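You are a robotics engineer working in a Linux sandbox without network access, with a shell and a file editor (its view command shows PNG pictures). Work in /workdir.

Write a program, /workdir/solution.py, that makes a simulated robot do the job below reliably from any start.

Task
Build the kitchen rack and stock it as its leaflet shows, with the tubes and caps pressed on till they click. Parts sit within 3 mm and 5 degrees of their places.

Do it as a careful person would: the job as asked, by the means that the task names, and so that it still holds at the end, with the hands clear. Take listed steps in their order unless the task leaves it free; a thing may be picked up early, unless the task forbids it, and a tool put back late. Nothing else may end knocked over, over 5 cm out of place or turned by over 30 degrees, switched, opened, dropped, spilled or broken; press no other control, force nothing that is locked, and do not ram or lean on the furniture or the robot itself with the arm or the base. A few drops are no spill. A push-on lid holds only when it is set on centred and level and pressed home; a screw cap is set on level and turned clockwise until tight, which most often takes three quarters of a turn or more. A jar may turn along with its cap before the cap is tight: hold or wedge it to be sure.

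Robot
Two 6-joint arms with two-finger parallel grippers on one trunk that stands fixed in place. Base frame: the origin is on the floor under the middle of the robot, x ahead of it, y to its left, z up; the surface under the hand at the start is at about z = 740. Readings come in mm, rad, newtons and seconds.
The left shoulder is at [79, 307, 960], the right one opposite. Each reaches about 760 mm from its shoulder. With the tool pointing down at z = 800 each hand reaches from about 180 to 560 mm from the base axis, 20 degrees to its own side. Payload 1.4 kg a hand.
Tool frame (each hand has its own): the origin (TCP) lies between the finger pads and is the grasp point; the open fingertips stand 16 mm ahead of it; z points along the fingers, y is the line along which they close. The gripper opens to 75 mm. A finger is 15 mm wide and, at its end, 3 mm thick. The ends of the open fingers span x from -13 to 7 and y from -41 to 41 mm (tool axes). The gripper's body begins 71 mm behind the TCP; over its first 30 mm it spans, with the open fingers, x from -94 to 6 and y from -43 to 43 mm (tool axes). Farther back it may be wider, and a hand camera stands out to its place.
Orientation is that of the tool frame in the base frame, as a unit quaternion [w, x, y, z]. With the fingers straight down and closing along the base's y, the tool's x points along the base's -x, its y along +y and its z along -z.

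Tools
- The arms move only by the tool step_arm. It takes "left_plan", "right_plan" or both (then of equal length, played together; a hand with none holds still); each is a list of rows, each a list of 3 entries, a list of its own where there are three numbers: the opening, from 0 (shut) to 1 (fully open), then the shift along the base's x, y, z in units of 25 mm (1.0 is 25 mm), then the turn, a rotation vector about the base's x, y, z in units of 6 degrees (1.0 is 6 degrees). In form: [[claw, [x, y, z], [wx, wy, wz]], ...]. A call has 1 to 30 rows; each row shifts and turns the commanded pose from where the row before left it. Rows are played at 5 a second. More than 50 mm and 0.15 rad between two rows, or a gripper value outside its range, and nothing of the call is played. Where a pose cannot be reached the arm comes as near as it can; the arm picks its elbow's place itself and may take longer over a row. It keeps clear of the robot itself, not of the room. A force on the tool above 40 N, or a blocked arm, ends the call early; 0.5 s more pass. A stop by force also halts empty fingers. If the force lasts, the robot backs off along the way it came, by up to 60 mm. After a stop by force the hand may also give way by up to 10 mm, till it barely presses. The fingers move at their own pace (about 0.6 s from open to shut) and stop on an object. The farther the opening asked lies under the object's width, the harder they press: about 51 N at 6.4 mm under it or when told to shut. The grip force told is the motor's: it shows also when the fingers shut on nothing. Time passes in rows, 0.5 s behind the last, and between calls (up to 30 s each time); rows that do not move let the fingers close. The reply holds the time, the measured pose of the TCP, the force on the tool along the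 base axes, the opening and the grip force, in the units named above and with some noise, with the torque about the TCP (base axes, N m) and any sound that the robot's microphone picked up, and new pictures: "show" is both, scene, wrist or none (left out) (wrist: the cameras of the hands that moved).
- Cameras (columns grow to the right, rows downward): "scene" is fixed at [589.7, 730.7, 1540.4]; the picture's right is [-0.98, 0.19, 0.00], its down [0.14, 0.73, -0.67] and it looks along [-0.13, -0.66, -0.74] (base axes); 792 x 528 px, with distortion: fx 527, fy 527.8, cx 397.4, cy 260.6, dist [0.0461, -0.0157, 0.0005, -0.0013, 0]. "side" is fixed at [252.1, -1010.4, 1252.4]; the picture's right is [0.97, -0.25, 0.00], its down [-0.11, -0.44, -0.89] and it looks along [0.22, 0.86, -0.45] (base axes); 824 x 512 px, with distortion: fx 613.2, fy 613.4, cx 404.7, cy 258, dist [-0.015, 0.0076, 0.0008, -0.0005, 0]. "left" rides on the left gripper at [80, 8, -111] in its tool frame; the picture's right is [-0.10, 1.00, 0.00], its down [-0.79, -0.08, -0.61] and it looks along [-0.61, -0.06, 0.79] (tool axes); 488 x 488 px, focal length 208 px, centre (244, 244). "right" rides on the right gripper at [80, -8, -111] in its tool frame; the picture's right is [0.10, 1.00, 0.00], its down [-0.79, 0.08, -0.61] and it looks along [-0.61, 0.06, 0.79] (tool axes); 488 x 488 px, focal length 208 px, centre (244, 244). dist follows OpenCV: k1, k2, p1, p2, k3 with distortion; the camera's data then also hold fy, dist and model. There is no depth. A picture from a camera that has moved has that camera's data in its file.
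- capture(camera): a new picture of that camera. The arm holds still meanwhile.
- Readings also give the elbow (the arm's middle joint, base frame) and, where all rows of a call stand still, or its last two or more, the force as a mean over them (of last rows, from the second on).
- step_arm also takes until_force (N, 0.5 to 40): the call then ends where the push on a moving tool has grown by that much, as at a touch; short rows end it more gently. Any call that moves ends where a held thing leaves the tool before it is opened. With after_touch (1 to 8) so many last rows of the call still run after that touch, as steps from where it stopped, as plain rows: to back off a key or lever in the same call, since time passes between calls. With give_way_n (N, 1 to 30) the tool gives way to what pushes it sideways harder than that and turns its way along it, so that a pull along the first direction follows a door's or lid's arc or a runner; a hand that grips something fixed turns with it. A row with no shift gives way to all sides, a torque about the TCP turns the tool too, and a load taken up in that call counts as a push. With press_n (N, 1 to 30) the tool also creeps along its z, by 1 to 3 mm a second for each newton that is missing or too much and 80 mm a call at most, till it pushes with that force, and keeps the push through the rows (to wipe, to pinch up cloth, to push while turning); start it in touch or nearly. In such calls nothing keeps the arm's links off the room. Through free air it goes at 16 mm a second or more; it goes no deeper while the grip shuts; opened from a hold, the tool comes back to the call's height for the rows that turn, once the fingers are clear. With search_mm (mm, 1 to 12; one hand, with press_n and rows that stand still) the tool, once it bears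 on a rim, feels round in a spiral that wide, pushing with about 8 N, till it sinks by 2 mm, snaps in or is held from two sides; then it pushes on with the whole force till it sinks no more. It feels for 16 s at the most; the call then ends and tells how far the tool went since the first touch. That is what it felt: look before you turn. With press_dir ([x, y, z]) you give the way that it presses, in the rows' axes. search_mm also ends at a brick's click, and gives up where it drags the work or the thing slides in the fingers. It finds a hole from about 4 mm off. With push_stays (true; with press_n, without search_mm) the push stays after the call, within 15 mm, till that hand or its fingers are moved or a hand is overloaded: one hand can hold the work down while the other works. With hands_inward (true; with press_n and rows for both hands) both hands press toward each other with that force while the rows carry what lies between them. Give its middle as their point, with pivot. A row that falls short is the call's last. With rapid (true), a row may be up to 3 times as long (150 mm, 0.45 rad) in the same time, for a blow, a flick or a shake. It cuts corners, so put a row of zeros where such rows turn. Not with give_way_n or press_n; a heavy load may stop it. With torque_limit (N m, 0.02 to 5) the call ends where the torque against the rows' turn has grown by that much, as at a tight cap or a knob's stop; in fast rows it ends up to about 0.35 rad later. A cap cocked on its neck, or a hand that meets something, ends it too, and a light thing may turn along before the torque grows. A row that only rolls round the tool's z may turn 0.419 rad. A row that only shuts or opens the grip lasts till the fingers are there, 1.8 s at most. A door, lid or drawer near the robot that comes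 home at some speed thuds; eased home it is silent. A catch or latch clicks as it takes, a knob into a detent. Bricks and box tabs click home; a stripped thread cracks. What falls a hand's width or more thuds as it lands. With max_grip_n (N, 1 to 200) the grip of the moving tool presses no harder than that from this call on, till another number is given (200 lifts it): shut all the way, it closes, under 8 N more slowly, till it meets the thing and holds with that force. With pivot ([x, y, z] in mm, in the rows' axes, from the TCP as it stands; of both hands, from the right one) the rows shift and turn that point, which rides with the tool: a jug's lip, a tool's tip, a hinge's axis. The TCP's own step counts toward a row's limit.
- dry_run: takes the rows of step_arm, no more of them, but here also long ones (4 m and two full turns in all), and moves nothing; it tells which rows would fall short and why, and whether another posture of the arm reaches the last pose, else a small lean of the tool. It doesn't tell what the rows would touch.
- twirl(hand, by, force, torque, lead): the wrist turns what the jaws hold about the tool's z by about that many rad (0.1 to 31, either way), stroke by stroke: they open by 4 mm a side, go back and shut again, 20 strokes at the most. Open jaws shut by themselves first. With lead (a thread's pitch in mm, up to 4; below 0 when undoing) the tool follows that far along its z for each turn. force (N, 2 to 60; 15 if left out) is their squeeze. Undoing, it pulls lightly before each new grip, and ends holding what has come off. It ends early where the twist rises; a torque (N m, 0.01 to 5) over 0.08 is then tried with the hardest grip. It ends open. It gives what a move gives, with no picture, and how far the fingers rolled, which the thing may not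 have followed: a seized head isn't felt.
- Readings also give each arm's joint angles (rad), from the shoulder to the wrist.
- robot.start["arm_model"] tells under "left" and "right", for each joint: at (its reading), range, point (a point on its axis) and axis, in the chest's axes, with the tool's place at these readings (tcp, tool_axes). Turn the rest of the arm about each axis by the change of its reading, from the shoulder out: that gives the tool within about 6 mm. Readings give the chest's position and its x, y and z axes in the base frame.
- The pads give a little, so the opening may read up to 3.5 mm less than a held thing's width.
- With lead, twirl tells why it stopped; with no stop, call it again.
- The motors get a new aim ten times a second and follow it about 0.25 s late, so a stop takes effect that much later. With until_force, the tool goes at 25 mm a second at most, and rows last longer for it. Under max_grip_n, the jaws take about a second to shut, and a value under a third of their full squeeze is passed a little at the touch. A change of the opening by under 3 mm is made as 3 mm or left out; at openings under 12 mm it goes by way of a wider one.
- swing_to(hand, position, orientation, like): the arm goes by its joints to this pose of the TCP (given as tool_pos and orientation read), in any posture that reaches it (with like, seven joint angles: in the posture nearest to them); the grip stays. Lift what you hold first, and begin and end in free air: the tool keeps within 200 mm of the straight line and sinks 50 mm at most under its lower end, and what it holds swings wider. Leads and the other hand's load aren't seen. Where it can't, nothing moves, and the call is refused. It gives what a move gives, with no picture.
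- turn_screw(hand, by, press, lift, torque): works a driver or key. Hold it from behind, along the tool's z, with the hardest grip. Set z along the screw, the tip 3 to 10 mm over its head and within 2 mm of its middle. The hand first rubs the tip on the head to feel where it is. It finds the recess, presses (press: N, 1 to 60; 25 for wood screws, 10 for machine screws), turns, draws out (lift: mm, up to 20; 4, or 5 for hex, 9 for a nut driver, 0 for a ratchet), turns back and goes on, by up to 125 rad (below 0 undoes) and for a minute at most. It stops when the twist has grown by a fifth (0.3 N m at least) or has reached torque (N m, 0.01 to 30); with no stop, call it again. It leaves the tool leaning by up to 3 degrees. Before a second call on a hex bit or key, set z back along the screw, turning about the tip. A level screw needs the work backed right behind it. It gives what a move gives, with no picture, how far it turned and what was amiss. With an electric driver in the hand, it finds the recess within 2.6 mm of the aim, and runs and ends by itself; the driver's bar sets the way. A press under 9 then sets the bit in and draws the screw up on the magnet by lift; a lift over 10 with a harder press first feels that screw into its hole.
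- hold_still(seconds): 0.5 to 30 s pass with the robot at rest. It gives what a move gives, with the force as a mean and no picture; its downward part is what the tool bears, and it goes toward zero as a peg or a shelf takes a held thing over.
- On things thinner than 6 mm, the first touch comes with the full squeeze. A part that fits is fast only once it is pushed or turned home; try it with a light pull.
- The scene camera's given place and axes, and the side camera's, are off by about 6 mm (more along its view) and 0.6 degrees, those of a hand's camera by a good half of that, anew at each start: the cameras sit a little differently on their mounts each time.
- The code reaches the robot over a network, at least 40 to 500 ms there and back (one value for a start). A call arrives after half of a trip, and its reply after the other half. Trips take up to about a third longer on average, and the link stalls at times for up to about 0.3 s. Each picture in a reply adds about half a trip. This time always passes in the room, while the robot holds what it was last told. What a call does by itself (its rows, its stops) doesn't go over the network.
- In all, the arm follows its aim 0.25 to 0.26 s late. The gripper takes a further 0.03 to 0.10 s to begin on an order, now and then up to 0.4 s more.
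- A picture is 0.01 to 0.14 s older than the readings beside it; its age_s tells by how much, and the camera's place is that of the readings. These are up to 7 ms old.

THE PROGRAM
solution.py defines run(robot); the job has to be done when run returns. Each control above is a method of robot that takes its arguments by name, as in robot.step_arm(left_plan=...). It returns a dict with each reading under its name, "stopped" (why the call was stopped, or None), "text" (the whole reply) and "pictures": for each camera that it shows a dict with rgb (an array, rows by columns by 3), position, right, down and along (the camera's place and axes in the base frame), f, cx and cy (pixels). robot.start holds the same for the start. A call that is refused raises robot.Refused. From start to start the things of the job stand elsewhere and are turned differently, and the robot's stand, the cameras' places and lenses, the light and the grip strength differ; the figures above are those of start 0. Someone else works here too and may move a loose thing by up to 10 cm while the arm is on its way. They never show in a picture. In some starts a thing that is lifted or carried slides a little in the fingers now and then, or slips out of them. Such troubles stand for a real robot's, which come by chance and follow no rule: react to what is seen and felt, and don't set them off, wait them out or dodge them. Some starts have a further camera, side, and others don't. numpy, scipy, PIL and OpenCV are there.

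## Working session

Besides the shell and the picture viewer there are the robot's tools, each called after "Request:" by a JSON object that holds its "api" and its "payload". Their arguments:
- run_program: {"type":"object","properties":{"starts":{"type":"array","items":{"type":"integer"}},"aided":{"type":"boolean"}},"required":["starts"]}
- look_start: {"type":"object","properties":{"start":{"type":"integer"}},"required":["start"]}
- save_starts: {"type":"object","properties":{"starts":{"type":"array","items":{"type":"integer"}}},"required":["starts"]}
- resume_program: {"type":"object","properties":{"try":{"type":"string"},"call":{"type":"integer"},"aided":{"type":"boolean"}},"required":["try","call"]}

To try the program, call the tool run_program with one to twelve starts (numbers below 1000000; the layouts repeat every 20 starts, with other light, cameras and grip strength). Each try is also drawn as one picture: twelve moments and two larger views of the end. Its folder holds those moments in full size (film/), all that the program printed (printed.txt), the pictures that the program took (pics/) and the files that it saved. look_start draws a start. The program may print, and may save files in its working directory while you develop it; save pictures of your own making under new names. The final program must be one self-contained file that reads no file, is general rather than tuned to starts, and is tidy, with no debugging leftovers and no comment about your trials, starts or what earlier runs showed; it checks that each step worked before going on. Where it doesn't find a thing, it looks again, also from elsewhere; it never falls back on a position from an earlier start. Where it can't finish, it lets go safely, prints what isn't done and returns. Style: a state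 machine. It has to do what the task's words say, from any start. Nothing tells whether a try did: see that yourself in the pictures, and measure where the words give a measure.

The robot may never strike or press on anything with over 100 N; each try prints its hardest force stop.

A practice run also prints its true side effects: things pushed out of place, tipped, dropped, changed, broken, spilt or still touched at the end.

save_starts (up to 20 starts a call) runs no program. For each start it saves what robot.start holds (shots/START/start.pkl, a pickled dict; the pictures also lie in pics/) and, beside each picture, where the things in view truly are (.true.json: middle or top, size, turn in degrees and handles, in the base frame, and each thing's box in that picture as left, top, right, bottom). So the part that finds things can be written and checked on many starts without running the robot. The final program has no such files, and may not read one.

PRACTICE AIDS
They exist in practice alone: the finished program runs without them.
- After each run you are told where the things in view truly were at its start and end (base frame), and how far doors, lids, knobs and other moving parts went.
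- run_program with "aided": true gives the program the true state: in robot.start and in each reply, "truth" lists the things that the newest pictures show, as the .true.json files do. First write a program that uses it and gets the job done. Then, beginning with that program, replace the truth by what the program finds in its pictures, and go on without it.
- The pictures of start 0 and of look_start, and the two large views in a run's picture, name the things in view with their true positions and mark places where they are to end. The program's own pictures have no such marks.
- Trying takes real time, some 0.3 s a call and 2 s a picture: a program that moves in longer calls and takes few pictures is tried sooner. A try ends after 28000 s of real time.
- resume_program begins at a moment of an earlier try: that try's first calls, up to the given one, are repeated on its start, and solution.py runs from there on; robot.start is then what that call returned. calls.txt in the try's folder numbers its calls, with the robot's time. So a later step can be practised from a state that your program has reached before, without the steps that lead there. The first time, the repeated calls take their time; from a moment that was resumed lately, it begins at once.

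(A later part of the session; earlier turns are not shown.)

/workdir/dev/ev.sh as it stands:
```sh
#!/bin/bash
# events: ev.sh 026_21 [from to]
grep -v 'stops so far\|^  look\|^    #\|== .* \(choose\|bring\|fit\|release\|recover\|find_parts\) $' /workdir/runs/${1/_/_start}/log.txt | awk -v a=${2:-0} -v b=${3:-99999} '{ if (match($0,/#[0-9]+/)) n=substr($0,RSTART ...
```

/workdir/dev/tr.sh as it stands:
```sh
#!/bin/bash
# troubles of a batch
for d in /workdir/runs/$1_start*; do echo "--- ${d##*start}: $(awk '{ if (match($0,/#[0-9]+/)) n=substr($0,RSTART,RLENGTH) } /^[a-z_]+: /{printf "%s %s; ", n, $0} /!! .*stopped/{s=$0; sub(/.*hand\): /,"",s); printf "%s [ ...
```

Request:
{"api": "run_program", "payload": {"starts": [80,81,82,84,87,89,90,92,93,97,98,116], "aided": true}}

```text
start 80: the program ran to its end; ended at 1564 s after 786 calls; force stops 0; side effects: none; picture: runs/036_start80/film.png
truly, at the start (base frame, mm): rack base middle [535.0, -65.0, 757.0], turned -98.0 degrees; rack shelf middle [652.0, 285.0, 762.0], turned -95.0 degrees; rack shelf middle [721.0, -418.0, 762.0], turned -113.0 degrees; food bag box middle [495.0, 255.0, 765.0], turned -75.0 degrees; glove box middle [453.0, -313.0, 758.0], turned -97.0 degrees; baking paper box middle [689.0, -55.0, 760.0], turned -92.0 degrees; long tube middle [674.0, 107.0, 751.0], turned 58.0 degrees; short tube middle [282.0, -424.0, 751.0], turned -72.0 degrees; corner cap middle [301.0, -134.0, 750.0], turned 18.0 degrees; long tube middle [335.0, 169.0, 751.0], turned -106.0 degrees; short tube middle [545.0, -366.0, 751.0], turned -137.0 degrees; corner cap middle [499.0, 111.0, 750.0], turned 19.0 degrees; long tube middle [362.0, 61.0, 751.0], turned -7.0 degrees;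 short tube middle [358.0, -499.0, 751.0], turned -4.0 degrees; corner cap middle [407.0, -58.0, 750.0], turned -57.0 degrees; long tube middle [306.0, 377.0, 751.0], turned 164.0 degrees
truly, at the end (base frame, mm): rack base middle [340.0, 133.0, 757.0], turned -89.0 degrees; rack shelf middle [340.0, 133.0, 856.0], turned -89.0 degrees; rack shelf middle [340.0, 133.0, 934.0], turned -89.0 degrees; food bag box middle [341.0, 131.0, 772.0], turned -89.0 degrees; glove box middle [339.0, 132.0, 868.0], turned -89.0 degrees; baking paper box middle [341.0, 132.0, 948.0], turned -89.0 degrees; long tube middle [283.0, 228.0, 804.0], turned 93.0 degrees; short tube middle [395.0, 230.0, 894.0], turned -77.0 degrees; corner cap middle [398.0, 38.0, 953.0], turned 23.0 degrees; long tube middle [395.0, 229.0, 804.0], turned -150.0 degrees; short tube middle [286.0, 36.0, 894.0], turned -78.0 degrees; corner cap middle [395.0, 230.0, 953.0], turned 72.0 degrees; long tube middle [397.0, 37.0, 804.0], turned -93.0 degrees; short tube middle [283.0, 228.0, 894.0], turned -54.0 degrees; corner cap middle [286.0, 37.0, 953.0], turned -112.0 degrees; long tube middle [285.0, 36.0, 804.0], turned 80.0 degrees
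take: the base slipped out
take: things have moved around the long tube
bring: the orange shelf slipped out
The rack is built and stocked.
END t 1563.5 calls 786 cpu 87

start 81: the program ran to its end; ended at 867 s after 492 calls; force stops 0; side effects: none; picture: runs/036_start81/film.png
truly, at the start (base frame, mm): rack base middle [551.0, 110.0, 757.0], turned -90.0 degrees; rack shelf middle [656.0, 458.0, 762.0], turned -88.0 degrees; rack shelf middle [675.0, -260.0, 762.0], turned 120.0 degrees; food bag box middle [485.0, 389.0, 765.0], turned -86.0 degrees; glove box middle [477.0, -179.0, 758.0], turned 110.0 degrees; baking paper box middle [696.0, 158.0, 760.0], turned -88.0 degrees; long tube middle [536.0, 551.0, 751.0], turned -161.0 degrees; short tube middle [488.0, 260.0, 751.0], turned 12.0 degrees; corner cap middle [395.0, 420.0, 750.0], turned -44.0 degrees; long tube middle [341.0, 151.0, 751.0], turned 105.0 degrees; short tube middle [318.0, 0.0, 751.0], turned -122.0 degrees; corner cap middle [399.0, 294.0, 750.0], turned -87.0 degrees; long tube middle [295.0, 276.0, 751.0], turned -98.0 degrees; short tube middle [349.0, -152.0, 751.0], turned -55.0 degrees; corner cap middle [385.0, -38.0, 750.0], turned 73.0 degrees; long tube middle [372.0, 534.0, 751.0], turned 33.0 degrees
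truly, at the end (base frame, mm): rack base middle [374.0, 86.0, 757.0], turned 179.0 degrees; rack shelf middle [375.0, 87.0, 856.0], turned 178.0 degrees; rack shelf middle [675.0, -260.0, 762.0], turned 120.0 degrees; food bag box middle [375.0, 87.0, 772.0], turned 178.0 degrees; glove box middle [477.0, -179.0, 758.0], turned 110.0 degrees; baking paper box middle [590.0, 157.0, 760.0], turned -88.0 degrees; long tube middle [277.0, 33.0, 804.0], turned 51.0 degrees; short tube middle [472.0, 140.0, 894.0], turned 98.0 degrees; corner cap middle [395.0, 420.0, 750.0], turned -44.0 degrees; long tube middle [472.0, 140.0, 804.0], turned 96.0 degrees; short tube middle [469.0, 28.0, 894.0], turned -130.0 degrees; corner cap middle [399.0, 294.0, 750.0], turned -87.0 degrees; long tube middle [469.0, 28.0, 804.0], turned -158.0 degrees; short tube middle [237.0, 23.0, 751.0], turned 13.0 degrees; corner cap middle [385.0, -38.0, 750.0], turned 73.0 degrees; long tube middle [280.0, 145.0, 804.0], turned 95.0 degrees
choose: no way to bring a short tube
choose: no way to bring a short tube
choose: no way to bring a short tube
choose: no way to bring a short tube
choose: no way to bring a short tube
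choose: no way to bring a short tube
Not done: 1 x short tube, 1 x pink box, 1 x orange shelf, 4 x cap, 1 x yellow box
END t 867.1 calls 492 cpu 99

start 82: the program ran to its end; ended at 1555 s after 831 calls; force stops 0; side effects: none; picture: runs/036_start82/film.png
truly, at the start (base frame, mm): rack base middle [558.0, 62.0, 757.0], turned -89.0 degrees; rack shelf middle [772.0, 413.0, 762.0], turned 20.0 degrees; rack shelf middle [773.0, -294.0, 762.0], turned -2.0 degrees; food bag box middle [541.0, 390.0, 765.0], turned -85.0 degrees; glove box middle [519.0, -259.0, 758.0], turned 125.0 degrees; baking paper box middle [693.0, 71.0, 760.0], turned -93.0 degrees; long tube middle [350.0, 304.0, 751.0], turned -127.0 degrees; short tube middle [244.0, -227.0, 751.0], turned 93.0 degrees; corner cap middle [332.0, 151.0, 750.0], turned 39.0 degrees; long tube middle [477.0, 227.0, 751.0], turned -91.0 degrees; short tube middle [428.0, 21.0, 751.0], turned -126.0 degrees; corner cap middle [692.0, 195.0, 750.0], turned -102.0 degrees; long tube middle [320.0, 427.0, 751.0], turned -99.0 degrees; short tube middle [430.0, -83.0, 751.0], turned 60.0 degrees; corner cap middle [649.0, -118.0, 750.0], turned -152.0 degrees; long tube middle [619.0, 235.0, 751.0], turned 53.0 degrees
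truly, at the end (base frame, mm): rack base middle [354.0, 42.0, 757.0], turned 1.0 degrees; rack shelf middle [354.0, 42.0, 856.0], turned 0.0 degrees; rack shelf middle [354.0, 42.0, 934.0], turned 0.0 degrees; food bag box middle [355.0, 43.0, 772.0], turned 0.0 degrees; glove box middle [353.0, 41.0, 868.0], turned -179.0 degrees; baking paper box middle [355.0, 42.0, 948.0], turned 0.0 degrees; long tube middle [451.0, -13.0, 804.0], turned -144.0 degrees; short tube middle [450.0, 98.0, 894.0], turned 167.0 degrees; corner cap middle [450.0, 98.0, 953.0], turned 46.0 degrees; long tube middle [450.0, 99.0, 804.0], turned 73.0 degrees; short tube middle [258.0, 97.0, 894.0], turned -25.0 degrees; corner cap middle [258.0, -14.0, 953.0], turned 159.0 degrees; long tube middle [258.0, 97.0, 804.0], turned 85.0 degrees; short tube middle [258.0, -15.0, 894.0], turned -27.0 degrees; corner cap middle [258.0, 98.0, 953.0], turned -56.0 degrees; long tube middle [259.0, -15.0, 804.0], turned 49.0 degrees
The rack is built and stocked.
END t 1554.4 calls 831 cpu 80

start 84: the program ran to its end; ended at 1237 s after 715 calls; force stops 0; side effects: none; picture: runs/036_start84/film.png
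truly, at the start (base frame, mm): rack base middle [551.0, -40.0, 757.0], turned -90.0 degrees; rack shelf middle [666.0, 254.0, 762.0], turned -92.0 degrees; rack shelf middle [649.0, -392.0, 762.0], turned -82.0 degrees; food bag box middle [504.0, 200.0, 765.0], turned -93.0 degrees; glove box middle [378.0, -494.0, 758.0], turned 50.0 degrees; baking paper box middle [686.0, -150.0, 760.0], turned -92.0 degrees; long tube middle [406.0, 94.0, 751.0], turned -34.0 degrees; short tube middle [424.0, -115.0, 751.0], turned -3.0 degrees; corner cap middle [429.0, 198.0, 750.0], turned 6.0 degrees; long tube middle [497.0, 379.0, 751.0], turned -158.0 degrees; short tube middle [390.0, -19.0, 751.0], turned 83.0 degrees; corner cap middle [325.0, -134.0, 750.0], turned 114.0 degrees; long tube middle [320.0, 273.0, 751.0], turned 159.0 degrees; short tube middle [524.0, -284.0, 751.0], turned 0.0 degrees; corner cap middle [411.0, -298.0, 750.0], turned -142.0 degrees; long tube middle [362.0, 141.0, 751.0], turned -12.0 degrees
truly, at the end (base frame, mm): rack base middle [378.0, -71.0, 757.0], turned 179.0 degrees; rack shelf middle [378.0, -71.0, 856.0], turned 179.0 degrees; rack shelf middle [378.0, -71.0, 934.0], turned -1.0 degrees; food bag box middle [377.0, -72.0, 772.0], turned 179.0 degrees; glove box middle [379.0, -71.0, 868.0], turned -1.0 degrees; baking paper box middle [379.0, -71.0, 948.0], turned 179.0 degrees; long tube middle [475.0, -16.0, 804.0], turned 143.0 degrees; short tube middle [474.0, -128.0, 894.0], turned -110.0 degrees; corner cap middle [282.0, -126.0, 953.0], turned 47.0 degrees; long tube middle [281.0, -125.0, 804.0], turned 36.0 degrees; short tube middle [283.0, -13.0, 894.0], turned 86.0 degrees; corner cap middle [474.0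, -128.0, 953.0], turned 97.0 degrees; long tube middle [283.0, -13.0, 804.0], turned 59.0 degrees; short tube middle [282.0, -125.0, 894.0], turned -61.0 degrees; corner cap middle [283.0, -14.0, 953.0], turned -38.0 degrees; long tube middle [473.0, -128.0, 804.0], turned 132.0 degrees
take: things have moved around the short tube
take: the short tube has turned in the fingers
The rack is built and stocked.
END t 1236.6 calls 715 cpu 82

start 87: the program ran to its end; ended at 1273 s after 762 calls; force stops 0; side effects: none; picture: runs/036_start87/film.png
truly, at the start (base frame, mm): rack base middle [569.0, 89.0, 757.0], turned -90.0 degrees; rack shelf middle [616.0, 491.0, 762.0], turned 157.0 degrees; rack shelf middle [678.0, -292.0, 762.0], turned 68.0 degrees; food bag box middle [296.0, 281.0, 765.0], turned 84.0 degrees; glove box middle [521.0, -165.0, 758.0], turned -90.0 degrees; baking paper box middle [707.0, 175.0, 760.0], turned -92.0 degrees; long tube middle [318.0, 85.0, 751.0], turned 112.0 degrees; short tube middle [438.0, -75.0, 751.0], turned 82.0 degrees; corner cap middle [651.0, 326.0, 750.0], turned -55.0 degrees; long tube middle [406.0, 229.0, 751.0], turned -142.0 degrees; short tube middle [337.0, 16.0, 751.0], turned -89.0 degrees; corner cap middle [356.0, -151.0, 750.0], turned 68.0 degrees; long tube middle [549.0, 318.0, 751.0], turned -9.0 degrees; short tube middle [258.0, -137.0, 751.0], turned -118.0 degrees; corner cap middle [373.0, -313.0, 750.0], turned -147.0 degrees; long tube middle [365.0, 538.0, 751.0], turned 86.0 degrees
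truly, at the end (base frame, mm): rack base middle [367.0, 87.0, 757.0], turned 1.0 degrees; rack shelf middle [367.0, 88.0, 856.0], turned 1.0 degrees; rack shelf middle [368.0, 88.0, 934.0], turned -179.0 degrees; food bag box middle [368.0, 88.0, 772.0], turned -179.0 degrees; glove box middle [367.0, 91.0, 868.0], turned -179.0 degrees; baking paper box middle [368.0, 88.0, 948.0], turned 0.0 degrees; long tube middle [270.0, 141.0, 804.0], turned 165.0 degrees; short tube middle [464.0, 34.0, 894.0], turned -143.0 degrees; corner cap middle [463.0, 146.0, 953.0], turned -157.0 degrees; long tube middle [273.0, 29.0, 804.0], turned 44.0 degrees; short tube middle [462.0, 146.0, 894.0], turned 69.0 degrees; corner cap middle [465.0, 34.0, 953.0], turned 172.0 degrees; long tube middle [465.0, 33.0, 804.0], turned -141.0 degrees; short tube middle [272.0, 30.0, 894.0], turned -59.0 degrees; corner cap middle [273.0, 30.0, 953.0], turned -41.0 degrees; long tube middle [462.0, 145.0, 804.0], turned 84.0 degrees
take: things have moved around the long tube
The rack is built and stocked.
END t 1272.9 calls 762 cpu 81

start 89: the program ran to its end; ended at 1168 s after 718 calls; force stops 0; side effects: none; picture: runs/036_start89/film.png
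truly, at the start (base frame, mm): rack base middle [551.0, 110.0, 757.0], turned -90.0 degrees; rack shelf middle [688.0, 509.0, 762.0], turned -10.0 degrees; rack shelf middle [662.0, -160.0, 762.0], turned -87.0 degrees; food bag box middle [487.0, 489.0, 765.0], turned -85.0 degrees; glove box middle [333.0, 38.0, 758.0], turned -2.0 degrees; baking paper box middle [689.0, 132.0, 760.0], turned 100.0 degrees; long tube middle [244.0, 342.0, 751.0], turned -140.0 degrees; short tube middle [446.0, -218.0, 751.0], turned -107.0 degrees; corner cap middle [620.0, 373.0, 750.0], turned -171.0 degrees; long tube middle [379.0, 355.0, 751.0], turned 177.0 degrees; short tube middle [344.0, 190.0, 751.0], turned 92.0 degrees; corner cap middle [523.0, -81.0, 750.0], turned -121.0 degrees; long tube middle [226.0, 402.0, 751.0], turned 57.0 degrees; short tube middle [422.0, -298.0, 751.0], turned 43.0 degrees; corner cap middle [303.0, -40.0, 750.0], turned -55.0 degrees; long tube middle [259.0, 140.0, 751.0], turned -141.0 degrees
truly, at the end (base frame, mm): rack base middle [395.0, 105.0, 757.0], turned -90.0 degrees; rack shelf middle [395.0, 104.0, 856.0], turned -90.0 degrees; rack shelf middle [395.0, 104.0, 934.0], turned -90.0 degrees; food bag box middle [396.0, 103.0, 772.0], turned 90.0 degrees; glove box middle [394.0, 104.0, 868.0], turned 90.0 degrees; baking paper box middle [395.0, 102.0, 948.0], turned 90.0 degrees; long tube middle [339.0, 201.0, 804.0], turned 116.0 degrees; short tube middle [451.0, 8.0, 894.0], turned -78.0 degrees; corner cap middle [339.0, 200.0, 953.0], turned -170.0 degrees; long tube middle [451.0, 200.0, 804.0], turned 82.0 degrees; short tube middle [339.0, 200.0, 894.0], turned 103.0 degrees; corner cap middle [451.0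, 8.0, 953.0], turned -89.0 degrees; long tube middle [338.0, 9.0, 804.0], turned 49.0 degrees; short tube middle [339.0, 8.0, 894.0], turned -54.0 degrees; corner cap middle [339.0, 8.0, 953.0], turned 0.0 degrees; long tube middle [450.0, 8.0, 804.0], turned 52.0 degrees
The rack is built and stocked.
END t 1167.6 calls 718 cpu 69

start 90: the program ran to its end; ended at 2164 s after 568 calls; force stops 0; side effects: none; picture: runs/036_start90/film.png
truly, at the start (base frame, mm): rack base middle [534.0, 130.0, 757.0], turned -89.0 degrees; rack shelf middle [660.0, 418.0, 762.0], turned -92.0 degrees; rack shelf middle [745.0, -266.0, 762.0], turned 82.0 degrees; food bag box middle [510.0, 507.0, 765.0], turned -72.0 degrees; glove box middle [261.0, -85.0, 758.0], turned -71.0 degrees; baking paper box middle [691.0, 110.0, 760.0], turned -77.0 degrees; long tube middle [406.0, 180.0, 751.0], turned 15.0 degrees; short tube middle [590.0, -61.0, 751.0], turned -145.0 degrees; corner cap middle [360.0, 65.0, 750.0], turned -151.0 degrees; long tube middle [378.0, 388.0, 751.0], turned 126.0 degrees; short tube middle [480.0, -299.0, 751.0], turned 83.0 degrees; corner cap middle [334.0, 197.0, 750.0], turned 101.0 degrees; long tube middle [380.0, 532.0, 751.0], turned 61.0 degrees; short tube middle [446.0, -36.0, 751.0], turned -109.0 degrees; corner cap middle [672.0, 248.0, 750.0], turned 111.0 degrees; long tube middle [479.0, 320.0, 751.0], turned -31.0 degrees
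truly, at the end (base frame, mm): rack base middle [560.0, 142.0, 757.0], turned -85.0 degrees; rack shelf middle [662.0, 414.0, 762.0], turned -90.0 degrees; rack shelf middle [745.0, -266.0, 762.0], turned 82.0 degrees; food bag box middle [508.0, 496.0, 765.0], turned -73.0 degrees; glove box middle [261.0, -85.0, 758.0], turned -71.0 degrees; baking paper box middle [694.0, 140.0, 760.0], turned -77.0 degrees; long tube middle [406.0, 180.0, 751.0], turned 15.0 degrees; short tube middle [590.0, -61.0, 751.0], turned -145.0 degrees; corner cap middle [321.0, -316.0, 750.0], turned 113.0 degrees; long tube middle [378.0, 388.0, 751.0], turned 126.0 degrees; short tube middle [480.0, -299.0, 751.0], turned 83.0 degrees; corner cap middle [334.0, 197.0, 750.0], turned 101.0 degrees; long tube middle [380.0, 532.0, 751.0], turned 61.0 degrees; short tube middle [306.0, -381.0, 751.0], turned 65.0 degrees; corner cap middle [672.0, 248.0, 750.0], turned 111.0 degrees; long tube middle [479.0, 320.0, 751.0], turned -31.0 degrees
recover: no free way for the left arm
recover: no free way for the left arm
recover: no free way for the left arm
recover: no free way for the left arm
recover: no free way for the left arm
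recover: no free way for the left arm
Not done: 4 x long tube, 1 x blue box, 1 x beige shelf, 4 x short tube, 1 x pink box, 1 x orange shelf, 4 x cap, 1 x yellow box
END t 2163.8 calls 568 cpu 724

start 92: the program ran to its end; ended at 1407 s after 816 calls; force stops 2, the hardest at 42 N; side effects: none; picture: runs/036_start92/film.png
truly, at the start (base frame, mm): rack base middle [557.0, 42.0, 757.0], turned -93.0 degrees; rack shelf middle [769.0, 348.0, 762.0], turned 176.0 degrees; rack shelf middle [753.0, -378.0, 762.0], turned -95.0 degrees; food bag box middle [561.0, 413.0, 765.0], turned -63.0 degrees; glove box middle [629.0, -166.0, 758.0], turned -30.0 degrees; baking paper box middle [696.0, 16.0, 760.0], turned -87.0 degrees; long tube middle [295.0, 27.0, 751.0], turned -39.0 degrees; short tube middle [506.0, -312.0, 751.0], turned 103.0 degrees; corner cap middle [328.0, 179.0, 750.0], turned 91.0 degrees; long tube middle [487.0, 225.0, 751.0], turned 176.0 degrees; short tube middle [438.0, 131.0, 751.0], turned -154.0 degrees; corner cap middle [672.0, 234.0, 750.0], turned -13.0 degrees; long tube middle [376.0, 280.0, 751.0], turned -60.0 degrees; short tube middle [428.0, -390.0, 751.0], turned -56.0 degrees; corner cap middle [416.0, -281.0, 750.0], turned 9.0 degrees; long tube middle [580.0, 225.0, 751.0], turned 22.0 degrees
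truly, at the end (base frame, mm): rack base middle [370.0, 6.0, 757.0], turned 177.0 degrees; rack shelf middle [370.0, 6.0, 856.0], turned 177.0 degrees; rack shelf middle [370.0, 6.0, 934.0], turned -3.0 degrees; food bag box middle [372.0, 6.0, 772.0], turned -3.0 degrees; glove box middle [368.0, 7.0, 868.0], turned -3.0 degrees; baking paper box middle [370.0, 7.0, 948.0], turned -4.0 degrees; long tube middle [463.0, -55.0, 804.0], turned 156.0 degrees; short tube middle [463.0, -55.0, 894.0], turned -75.0 degrees; corner cap middle [469.0, 57.0, 953.0], turned 156.0 degrees; long tube middle [277.0, 67.0, 804.0], turned 71.0 degrees; short tube middle [469.0, 57.0, 894.0], turned -136.0 degrees; corner cap middle [277.0, 68.0, 953.0], turned -116.0 degrees; long tube middle [469.0, 56.0, 804.0], turned -138.0 degrees; short tube middle [277.0, 67.0, 894.0], turned -39.0 degrees; corner cap middle [271.0, -44.0, 953.0], turned 117.0 degrees; long tube middle [271.0, -45.0, 804.0], turned 31.0 degrees
The rack is built and stocked.
END t 1407.2 calls 816 cpu 85

start 93: the program ran to its end; ended at 1714 s after 916 calls; force stops 0; side effects: none; picture: runs/036_start93/film.png
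truly, at the start (base frame, mm): rack base middle [560.0, 78.0, 757.0], turned -93.0 degrees; rack shelf middle [717.0, 480.0, 762.0], turned 139.0 degrees; rack shelf middle [760.0, -280.0, 762.0], turned 82.0 degrees; food bag box middle [497.0, 425.0, 765.0], turned -106.0 degrees; glove box middle [496.0, -190.0, 758.0], turned -89.0 degrees; baking paper box middle [699.0, 141.0, 760.0], turned -94.0 degrees; long tube middle [462.0, 246.0, 751.0], turned 106.0 degrees; short tube middle [338.0, 216.0, 751.0], turned -89.0 degrees; corner cap middle [688.0, -24.0, 750.0], turned -7.0 degrees; long tube middle [384.0, 102.0, 751.0], turned 81.0 degrees; short tube middle [633.0, -118.0, 751.0], turned 17.0 degrees; corner cap middle [716.0, 305.0, 750.0], turned 8.0 degrees; long tube middle [262.0, 323.0, 751.0], turned 106.0 degrees; short tube middle [333.0, -111.0, 751.0], turned 134.0 degrees; corner cap middle [372.0, -44.0, 750.0], turned 66.0 degrees; long tube middle [565.0, 282.0, 751.0], turned -67.0 degrees
truly, at the end (base frame, mm): rack base middle [341.0, -135.0, 757.0], turned -92.0 degrees; rack shelf middle [341.0, -135.0, 856.0], turned 88.0 degrees; rack shelf middle [341.0, -134.0, 934.0], turned 88.0 degrees; food bag box middle [340.0, -136.0, 772.0], turned 87.0 degrees; glove box middle [341.0, -135.0, 868.0], turned -92.0 degrees; baking paper box middle [339.0, -134.0, 948.0], turned -93.0 degrees; long tube middle [393.0, -233.0, 804.0], turned -78.0 degrees; short tube middle [289.0, -36.0, 894.0], turned 107.0 degrees; corner cap middle [392.0, -233.0, 953.0], turned 24.0 degrees; long tube middle [289.0, -36.0, 804.0], turned 52.0 degrees; short tube middle [281.0, -228.0, 894.0], turned -94.0 degrees; corner cap middle [280.0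, -228.0, 953.0], turned -93.0 degrees; long tube middle [281.0, -228.0, 804.0], turned 50.0 degrees; short tube middle [392.0, -233.0, 894.0], turned -119.0 degrees; corner cap middle [401.0, -41.0, 953.0], turned 65.0 degrees; long tube middle [401.0, -41.0, 804.0], turned 109.0 degrees
take: things have moved around the cap
fit: the short tube does not go home
The rack is built and stocked.
END t 1713.6 calls 916 cpu 84

start 97: the program ran to its end; ended at 1109 s after 697 calls; force stops 0; side effects: none; picture: runs/036_start97/film.png
truly, at the start (base frame, mm): rack base middle [571.0, 113.0, 757.0], turned -89.0 degrees; rack shelf middle [695.0, 497.0, 762.0], turned 6.0 degrees; rack shelf middle [715.0, -203.0, 762.0], turned -113.0 degrees; food bag box middle [493.0, 370.0, 765.0], turned -95.0 degrees; glove box middle [534.0, -247.0, 758.0], turned 90.0 degrees; baking paper box middle [700.0, 109.0, 760.0], turned -88.0 degrees; long tube middle [420.0, 216.0, 751.0], turned -60.0 degrees; short tube middle [293.0, -284.0, 751.0], turned -93.0 degrees; corner cap middle [277.0, 287.0, 750.0], turned 120.0 degrees; long tube middle [282.0, 387.0, 751.0], turned -157.0 degrees; short tube middle [372.0, -96.0, 751.0], turned 101.0 degrees; corner cap middle [596.0, 328.0, 750.0], turned 134.0 degrees; long tube middle [504.0, 539.0, 751.0], turned -81.0 degrees; short tube middle [369.0, -229.0, 751.0], turned -139.0 degrees; corner cap middle [362.0, 238.0, 750.0], turned -98.0 degrees; long tube middle [329.0, 461.0, 751.0], turned 72.0 degrees
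truly, at the end (base frame, mm): rack base middle [371.0, 84.0, 757.0], turned 178.0 degrees; rack shelf middle [371.0, 84.0, 856.0], turned -1.0 degrees; rack shelf middle [372.0, 84.0, 934.0], turned -1.0 degrees; food bag box middle [372.0, 85.0, 772.0], turned 178.0 degrees; glove box middle [372.0, 84.0, 868.0], turned -1.0 degrees; baking paper box middle [372.0, 83.0, 948.0], turned -2.0 degrees; long tube middle [466.0, 25.0, 804.0], turned -132.0 degrees; short tube middle [277.0, 142.0, 894.0], turned -50.0 degrees; corner cap middle [466.0, 25.0, 953.0], turned 39.0 degrees; long tube middle [274.0, 30.0, 804.0], turned 63.0 degrees; short tube middle [469.0, 137.0, 894.0], turned 83.0 degrees; corner cap middle [275.0, 30.0, 953.0], turned 43.0 degrees; long tube middle [277.0, 142.0, 804.0], turned 95.0 degrees; short tube middle [466.0, 25.0, 894.0], turned -73.0 degrees; corner cap middle [469.0, 137.0, 953.0], turned -131.0 degrees; long tube middle [469.0, 137.0, 804.0], turned 96.0 degrees
The rack is built and stocked.
END t 1108.5 calls 697 cpu 75

start 98: the program ran to its end; ended at 1237 s after 675 calls; force stops 0; side effects: none; picture: runs/036_start98/film.png
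truly, at the start (base frame, mm): rack base middle [561.0, -42.0, 757.0], turned -90.0 degrees; rack shelf middle [660.0, 286.0, 762.0], turned -94.0 degrees; rack shelf middle [689.0, -443.0, 762.0], turned 10.0 degrees; food bag box middle [477.0, 369.0, 765.0], turned 102.0 degrees; glove box middle [429.0, -295.0, 758.0], turned -107.0 degrees; baking paper box middle [693.0, -25.0, 760.0], turned -89.0 degrees; long tube middle [264.0, 52.0, 751.0], turned -62.0 degrees; short tube middle [405.0, -68.0, 751.0], turned -76.0 degrees; corner cap middle [596.0, 129.0, 750.0], turned -40.0 degrees; long tube middle [323.0, 125.0, 751.0], turned 112.0 degrees; short tube middle [532.0, -196.0, 751.0], turned 90.0 degrees; corner cap middle [408.0, 130.0, 750.0], turned -150.0 degrees; long tube middle [489.0, 176.0, 751.0], turned 138.0 degrees; short tube middle [419.0, -490.0, 751.0], turned 34.0 degrees; corner cap middle [442.0, -151.0, 750.0], turned -131.0 degrees; long tube middle [340.0, 252.0, 751.0], turned 155.0 degrees
truly, at the end (base frame, mm): rack base middle [386.0, -41.0, 757.0], turned -171.0 degrees; rack shelf middle [387.0, -41.0, 856.0], turned -171.0 degrees; rack shelf middle [387.0, -41.0, 934.0], turned 9.0 degrees; food bag box middle [387.0, -40.0, 772.0], turned 9.0 degrees; glove box middle [387.0, -42.0, 868.0], turned -171.0 degrees; baking paper box middle [387.0, -41.0, 948.0], turned 9.0 degrees; long tube middle [283.0, -1.0, 804.0], turned 59.0 degrees; short tube middle [490.0, -81.0, 894.0], turned -70.0 degrees; corner cap middle [283.0, -1.0, 953.0], turned -138.0 degrees; long tube middle [490.0, -81.0, 804.0], turned 57.0 degrees; short tube middle [283.0, -1.0, 894.0], turned -39.0 degrees; corner cap middle [473.0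, 30.0, 953.0], turned -180.0 degrees; long tube middle [472.0, 29.0, 804.0], turned 69.0 degrees; short tube middle [301.0, -111.0, 894.0], turned -87.0 degrees; corner cap middle [301.0, -111.0, 953.0], turned 127.0 degrees; long tube middle [300.0, -112.0, 804.0], turned 45.0 degrees
The rack is built and stocked.
END t 1236.4 calls 675 cpu 71

start 116: the program ran to its end; ended at 2125 s after 1041 calls; force stops 10, the hardest at 54 N; side effects: none; picture: runs/036_start116/film.png
truly, at the start (base frame, mm): rack base middle [546.0, 22.0, 757.0], turned -87.0 degrees; rack shelf middle [685.0, 382.0, 762.0], turned -116.0 degrees; rack shelf middle [738.0, -385.0, 762.0], turned -4.0 degrees; food bag box middle [507.0, 313.0, 765.0], turned -80.0 degrees; glove box middle [498.0, -411.0, 758.0], turned -180.0 degrees; baking paper box middle [684.0, -7.0, 760.0], turned -85.0 degrees; long tube middle [302.0, 114.0, 751.0], turned 126.0 degrees; short tube middle [259.0, -170.0, 751.0], turned 9.0 degrees; corner cap middle [425.0, 338.0, 750.0], turned -91.0 degrees; long tube middle [334.0, 404.0, 751.0], turned -63.0 degrees; short tube middle [330.0, 7.0, 751.0], turned 138.0 degrees; corner cap middle [403.0, 113.0, 750.0], turned 152.0 degrees; long tube middle [693.0, 186.0, 751.0], turned -17.0 degrees; short tube middle [402.0, -196.0, 751.0], turned -158.0 degrees; corner cap middle [391.0, -79.0, 750.0], turned -171.0 degrees; long tube middle [297.0, 185.0, 751.0], turned 85.0 degrees
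truly, at the end (base frame, mm): rack base middle [354.0, -22.0, 757.0], turned 177.0 degrees; rack shelf middle [354.0, -21.0, 856.0], turned 177.0 degrees; rack shelf middle [354.0, -21.0, 934.0], turned -3.0 degrees; food bag box middle [353.0, -22.0, 772.0], turned 177.0 degrees; glove box middle [354.0, -20.0, 868.0], turned 178.0 degrees; baking paper box middle [354.0, -22.0, 948.0], turned -3.0 degrees; long tube middle [453.0, 29.0, 804.0], turned 92.0 degrees; short tube middle [453.0, 30.0, 894.0], turned 153.0 degrees; corner cap middle [261.0, 40.0, 953.0], turned 143.0 degrees; long tube middle [261.0, 40.0, 804.0], turned -51.0 degrees; short tube middle [447.0, -82.0, 894.0], turned 128.0 degrees; corner cap middle [255.0, -72.0, 953.0], turned 147.0 degrees; long tube middle [447.0, -83.0, 804.0], turned 84.0 degrees; short tube middle [255.0, -72.0, 894.0], turned -64.0 degrees; corner cap middle [446.0, -82.0, 953.0], turned -137.0 degrees; long tube middle [255.0, -72.0, 804.0], turned 46.0 degrees
take: things have moved around the long tube
fit: the long tube does not go home
release: the blue box is off its place
release: the pink box is off its place
The rack is built and stocked.
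END t 2124.3 calls 1041 cpu 129
```

```bash
cd /workdir/dev; ./tr.sh 036 | cut -c1-700; ./ev.sh 036_90 0 200 30; ./ev.sh 036_81 0 470 40
```

```text
--- 116: #145 take: moved long tube; #275 [the arm was s now ]; #316 [the force on 40 N ]; #317 [the force on 49 N ]; #318 [the force on 47 N ]; #319 [the force on 48 N ]; #320 [the force on 54 N ]; #343 [the force on 40 N ]; #344 [the force on 47 N ]; #345 [the force on 47 N ]; #346 [the force on 47 N ]; #375 fit: the long tube does not go home; #526 release: the blue box is off its place; #670 [the force on 44 N ]; #803 release: the pink box is off its place; 
--- 80: #81 [the held thied pos]; #81 take: the base slipped out; #243 take: moved long tube; #547 [the held thied pos]; #547 bring: the orange shelf slipped out; 
--- 81: #398 [the held thied pos]; #398 bring: the short tube slipped out; #456 choose: not found: short tube; #462 choose: no way to bring a short tube; #466 choose: no way to bring a short tube; #470 choose: no way to bring a short tube; #476 choose: no way to bring a short tube; #481 choose: no way to bring a short tube; #485 choose: no way to bring a short tube; #489 choose: no way to bring a short tube; 
--- 82: 
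--- 84: #44 take: moved short tube; #92 take: the short tube has turned in the fingers; 
--- 87: #174 take: moved long tube; 
--- 89: 
--- 90: #79 choose: not found: base, beige shelf, cap; #145 take: moved pink box; #218 take: moved short tube; #318 choose: no way to bring a long tube; #384 take: moved base; #427 bring: no free way for the left arm; #474 take: moved base; #541 bring: no free way for the left arm; #541 recover: no free way for the left arm; #543 recover: no free way for the left arm; #545 recover: no free way for the left arm; #547 recover: no free way for the left arm; #549 recover: no free way for the left arm; #551 recover: no free way for the left arm; #553 recover: no free way for the left arm; #554 recover: no free way for the left arm; #555 recover: no free way for the left arm; #556 recover: no free
--- 92: #289 [the force on 40 N ]; #316 [the arm was s now ]; #317 [the force on 42 N ]; 
--- 93: #92 take: moved cap; #538 [the arm was s now ]; #571 fit: the short tube does not go home; 
--- 97: 
--- 98: #419 [the arm was s now ]; 
#0 look_around 
choose: not found: base, beige shelf, cap
#145 pink box right cost 4 from [277 -109 739] to [344 -496 740] table grip 3 open 75/75 sl 52 104
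take: things have moved around the pink box
#0 look_around 
#22 short tube left cost 3 from [314 2 750] to [272 464 750] table grip 6 open 40/40 sl 46 149
#45 long tube left cost 6 from [334 158 750] to [368 368 750] table grip 12 open 40/40 sl 118 153
#64 base left cost 0 from [547 119 743] to [370 90 743] table grip 0 open 20/20 sl 50 86
#86 tow yellow box left [693 169 740] way [-79 -4 0] z [0, -0, -0]
#95 tow yellow box left [619 170 740] way [-29 -2 0] z [0, -0, -0]
#103 long tube left cost -4 from [369 368 750] to [468 147 803] base grip 14 open 40/40 sl 57 110
#138 long tube left cost -2 from [288 282 751] to [469 34 803] base grip 8 open 40/40 sl 154 36
#181 long tube left cost -2 from [361 542 750] to [274 148 803] base grip 13 open 40/40 sl 46 69
#216 long tube left cost 5 from [525 565 751] to [275 35 803] base grip 15 open 75/40 sl 93 110
#252 blue box left cost -3 from [477 399 739] to [370 91 747] base grip 12 open 75/75 sl 113 87
#277 beige shelf left cost -3 from [656 473 752] to [371 92 845] base grip 53 open 20/20 sl 104 94
#307 short tube left cost -4 from [484 269 750] to [469 148 895] beige shelf grip 14 open 40/40 sl 125 93
#348 short tube left cost -3 from [276 463 751] to [468 35 897] beige shelf grip 2 open 40/40 sl 79 45
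#387 short tube right cost -1 from [349 -149 751] to [273 36 895] beige shelf grip 15 open 40/40 sl 58 98
 ?? #398 stopped in row 13 (right hand): the held thing left the tool; the commanded pose is now the measured one
 !! #398 stopped in row 13 (right hand): the held thing left the tool; the commanded pose is now the measured one thud
bring: the short tube slipped out
#418 short tube right cost -0 from [414 -327 750] to [274 151 895] beige shelf grip 15 open 40/40 sl 82 58
choose: not found: short tube
choose: no way to bring a short tube
choose: no way to bring a short tube
choose: no way to bring a short tube
choose: no way to bring a short tube
choose: no way to bring a short tube
choose: no way to bring a short tube
choose: no way to bring a short tube
```

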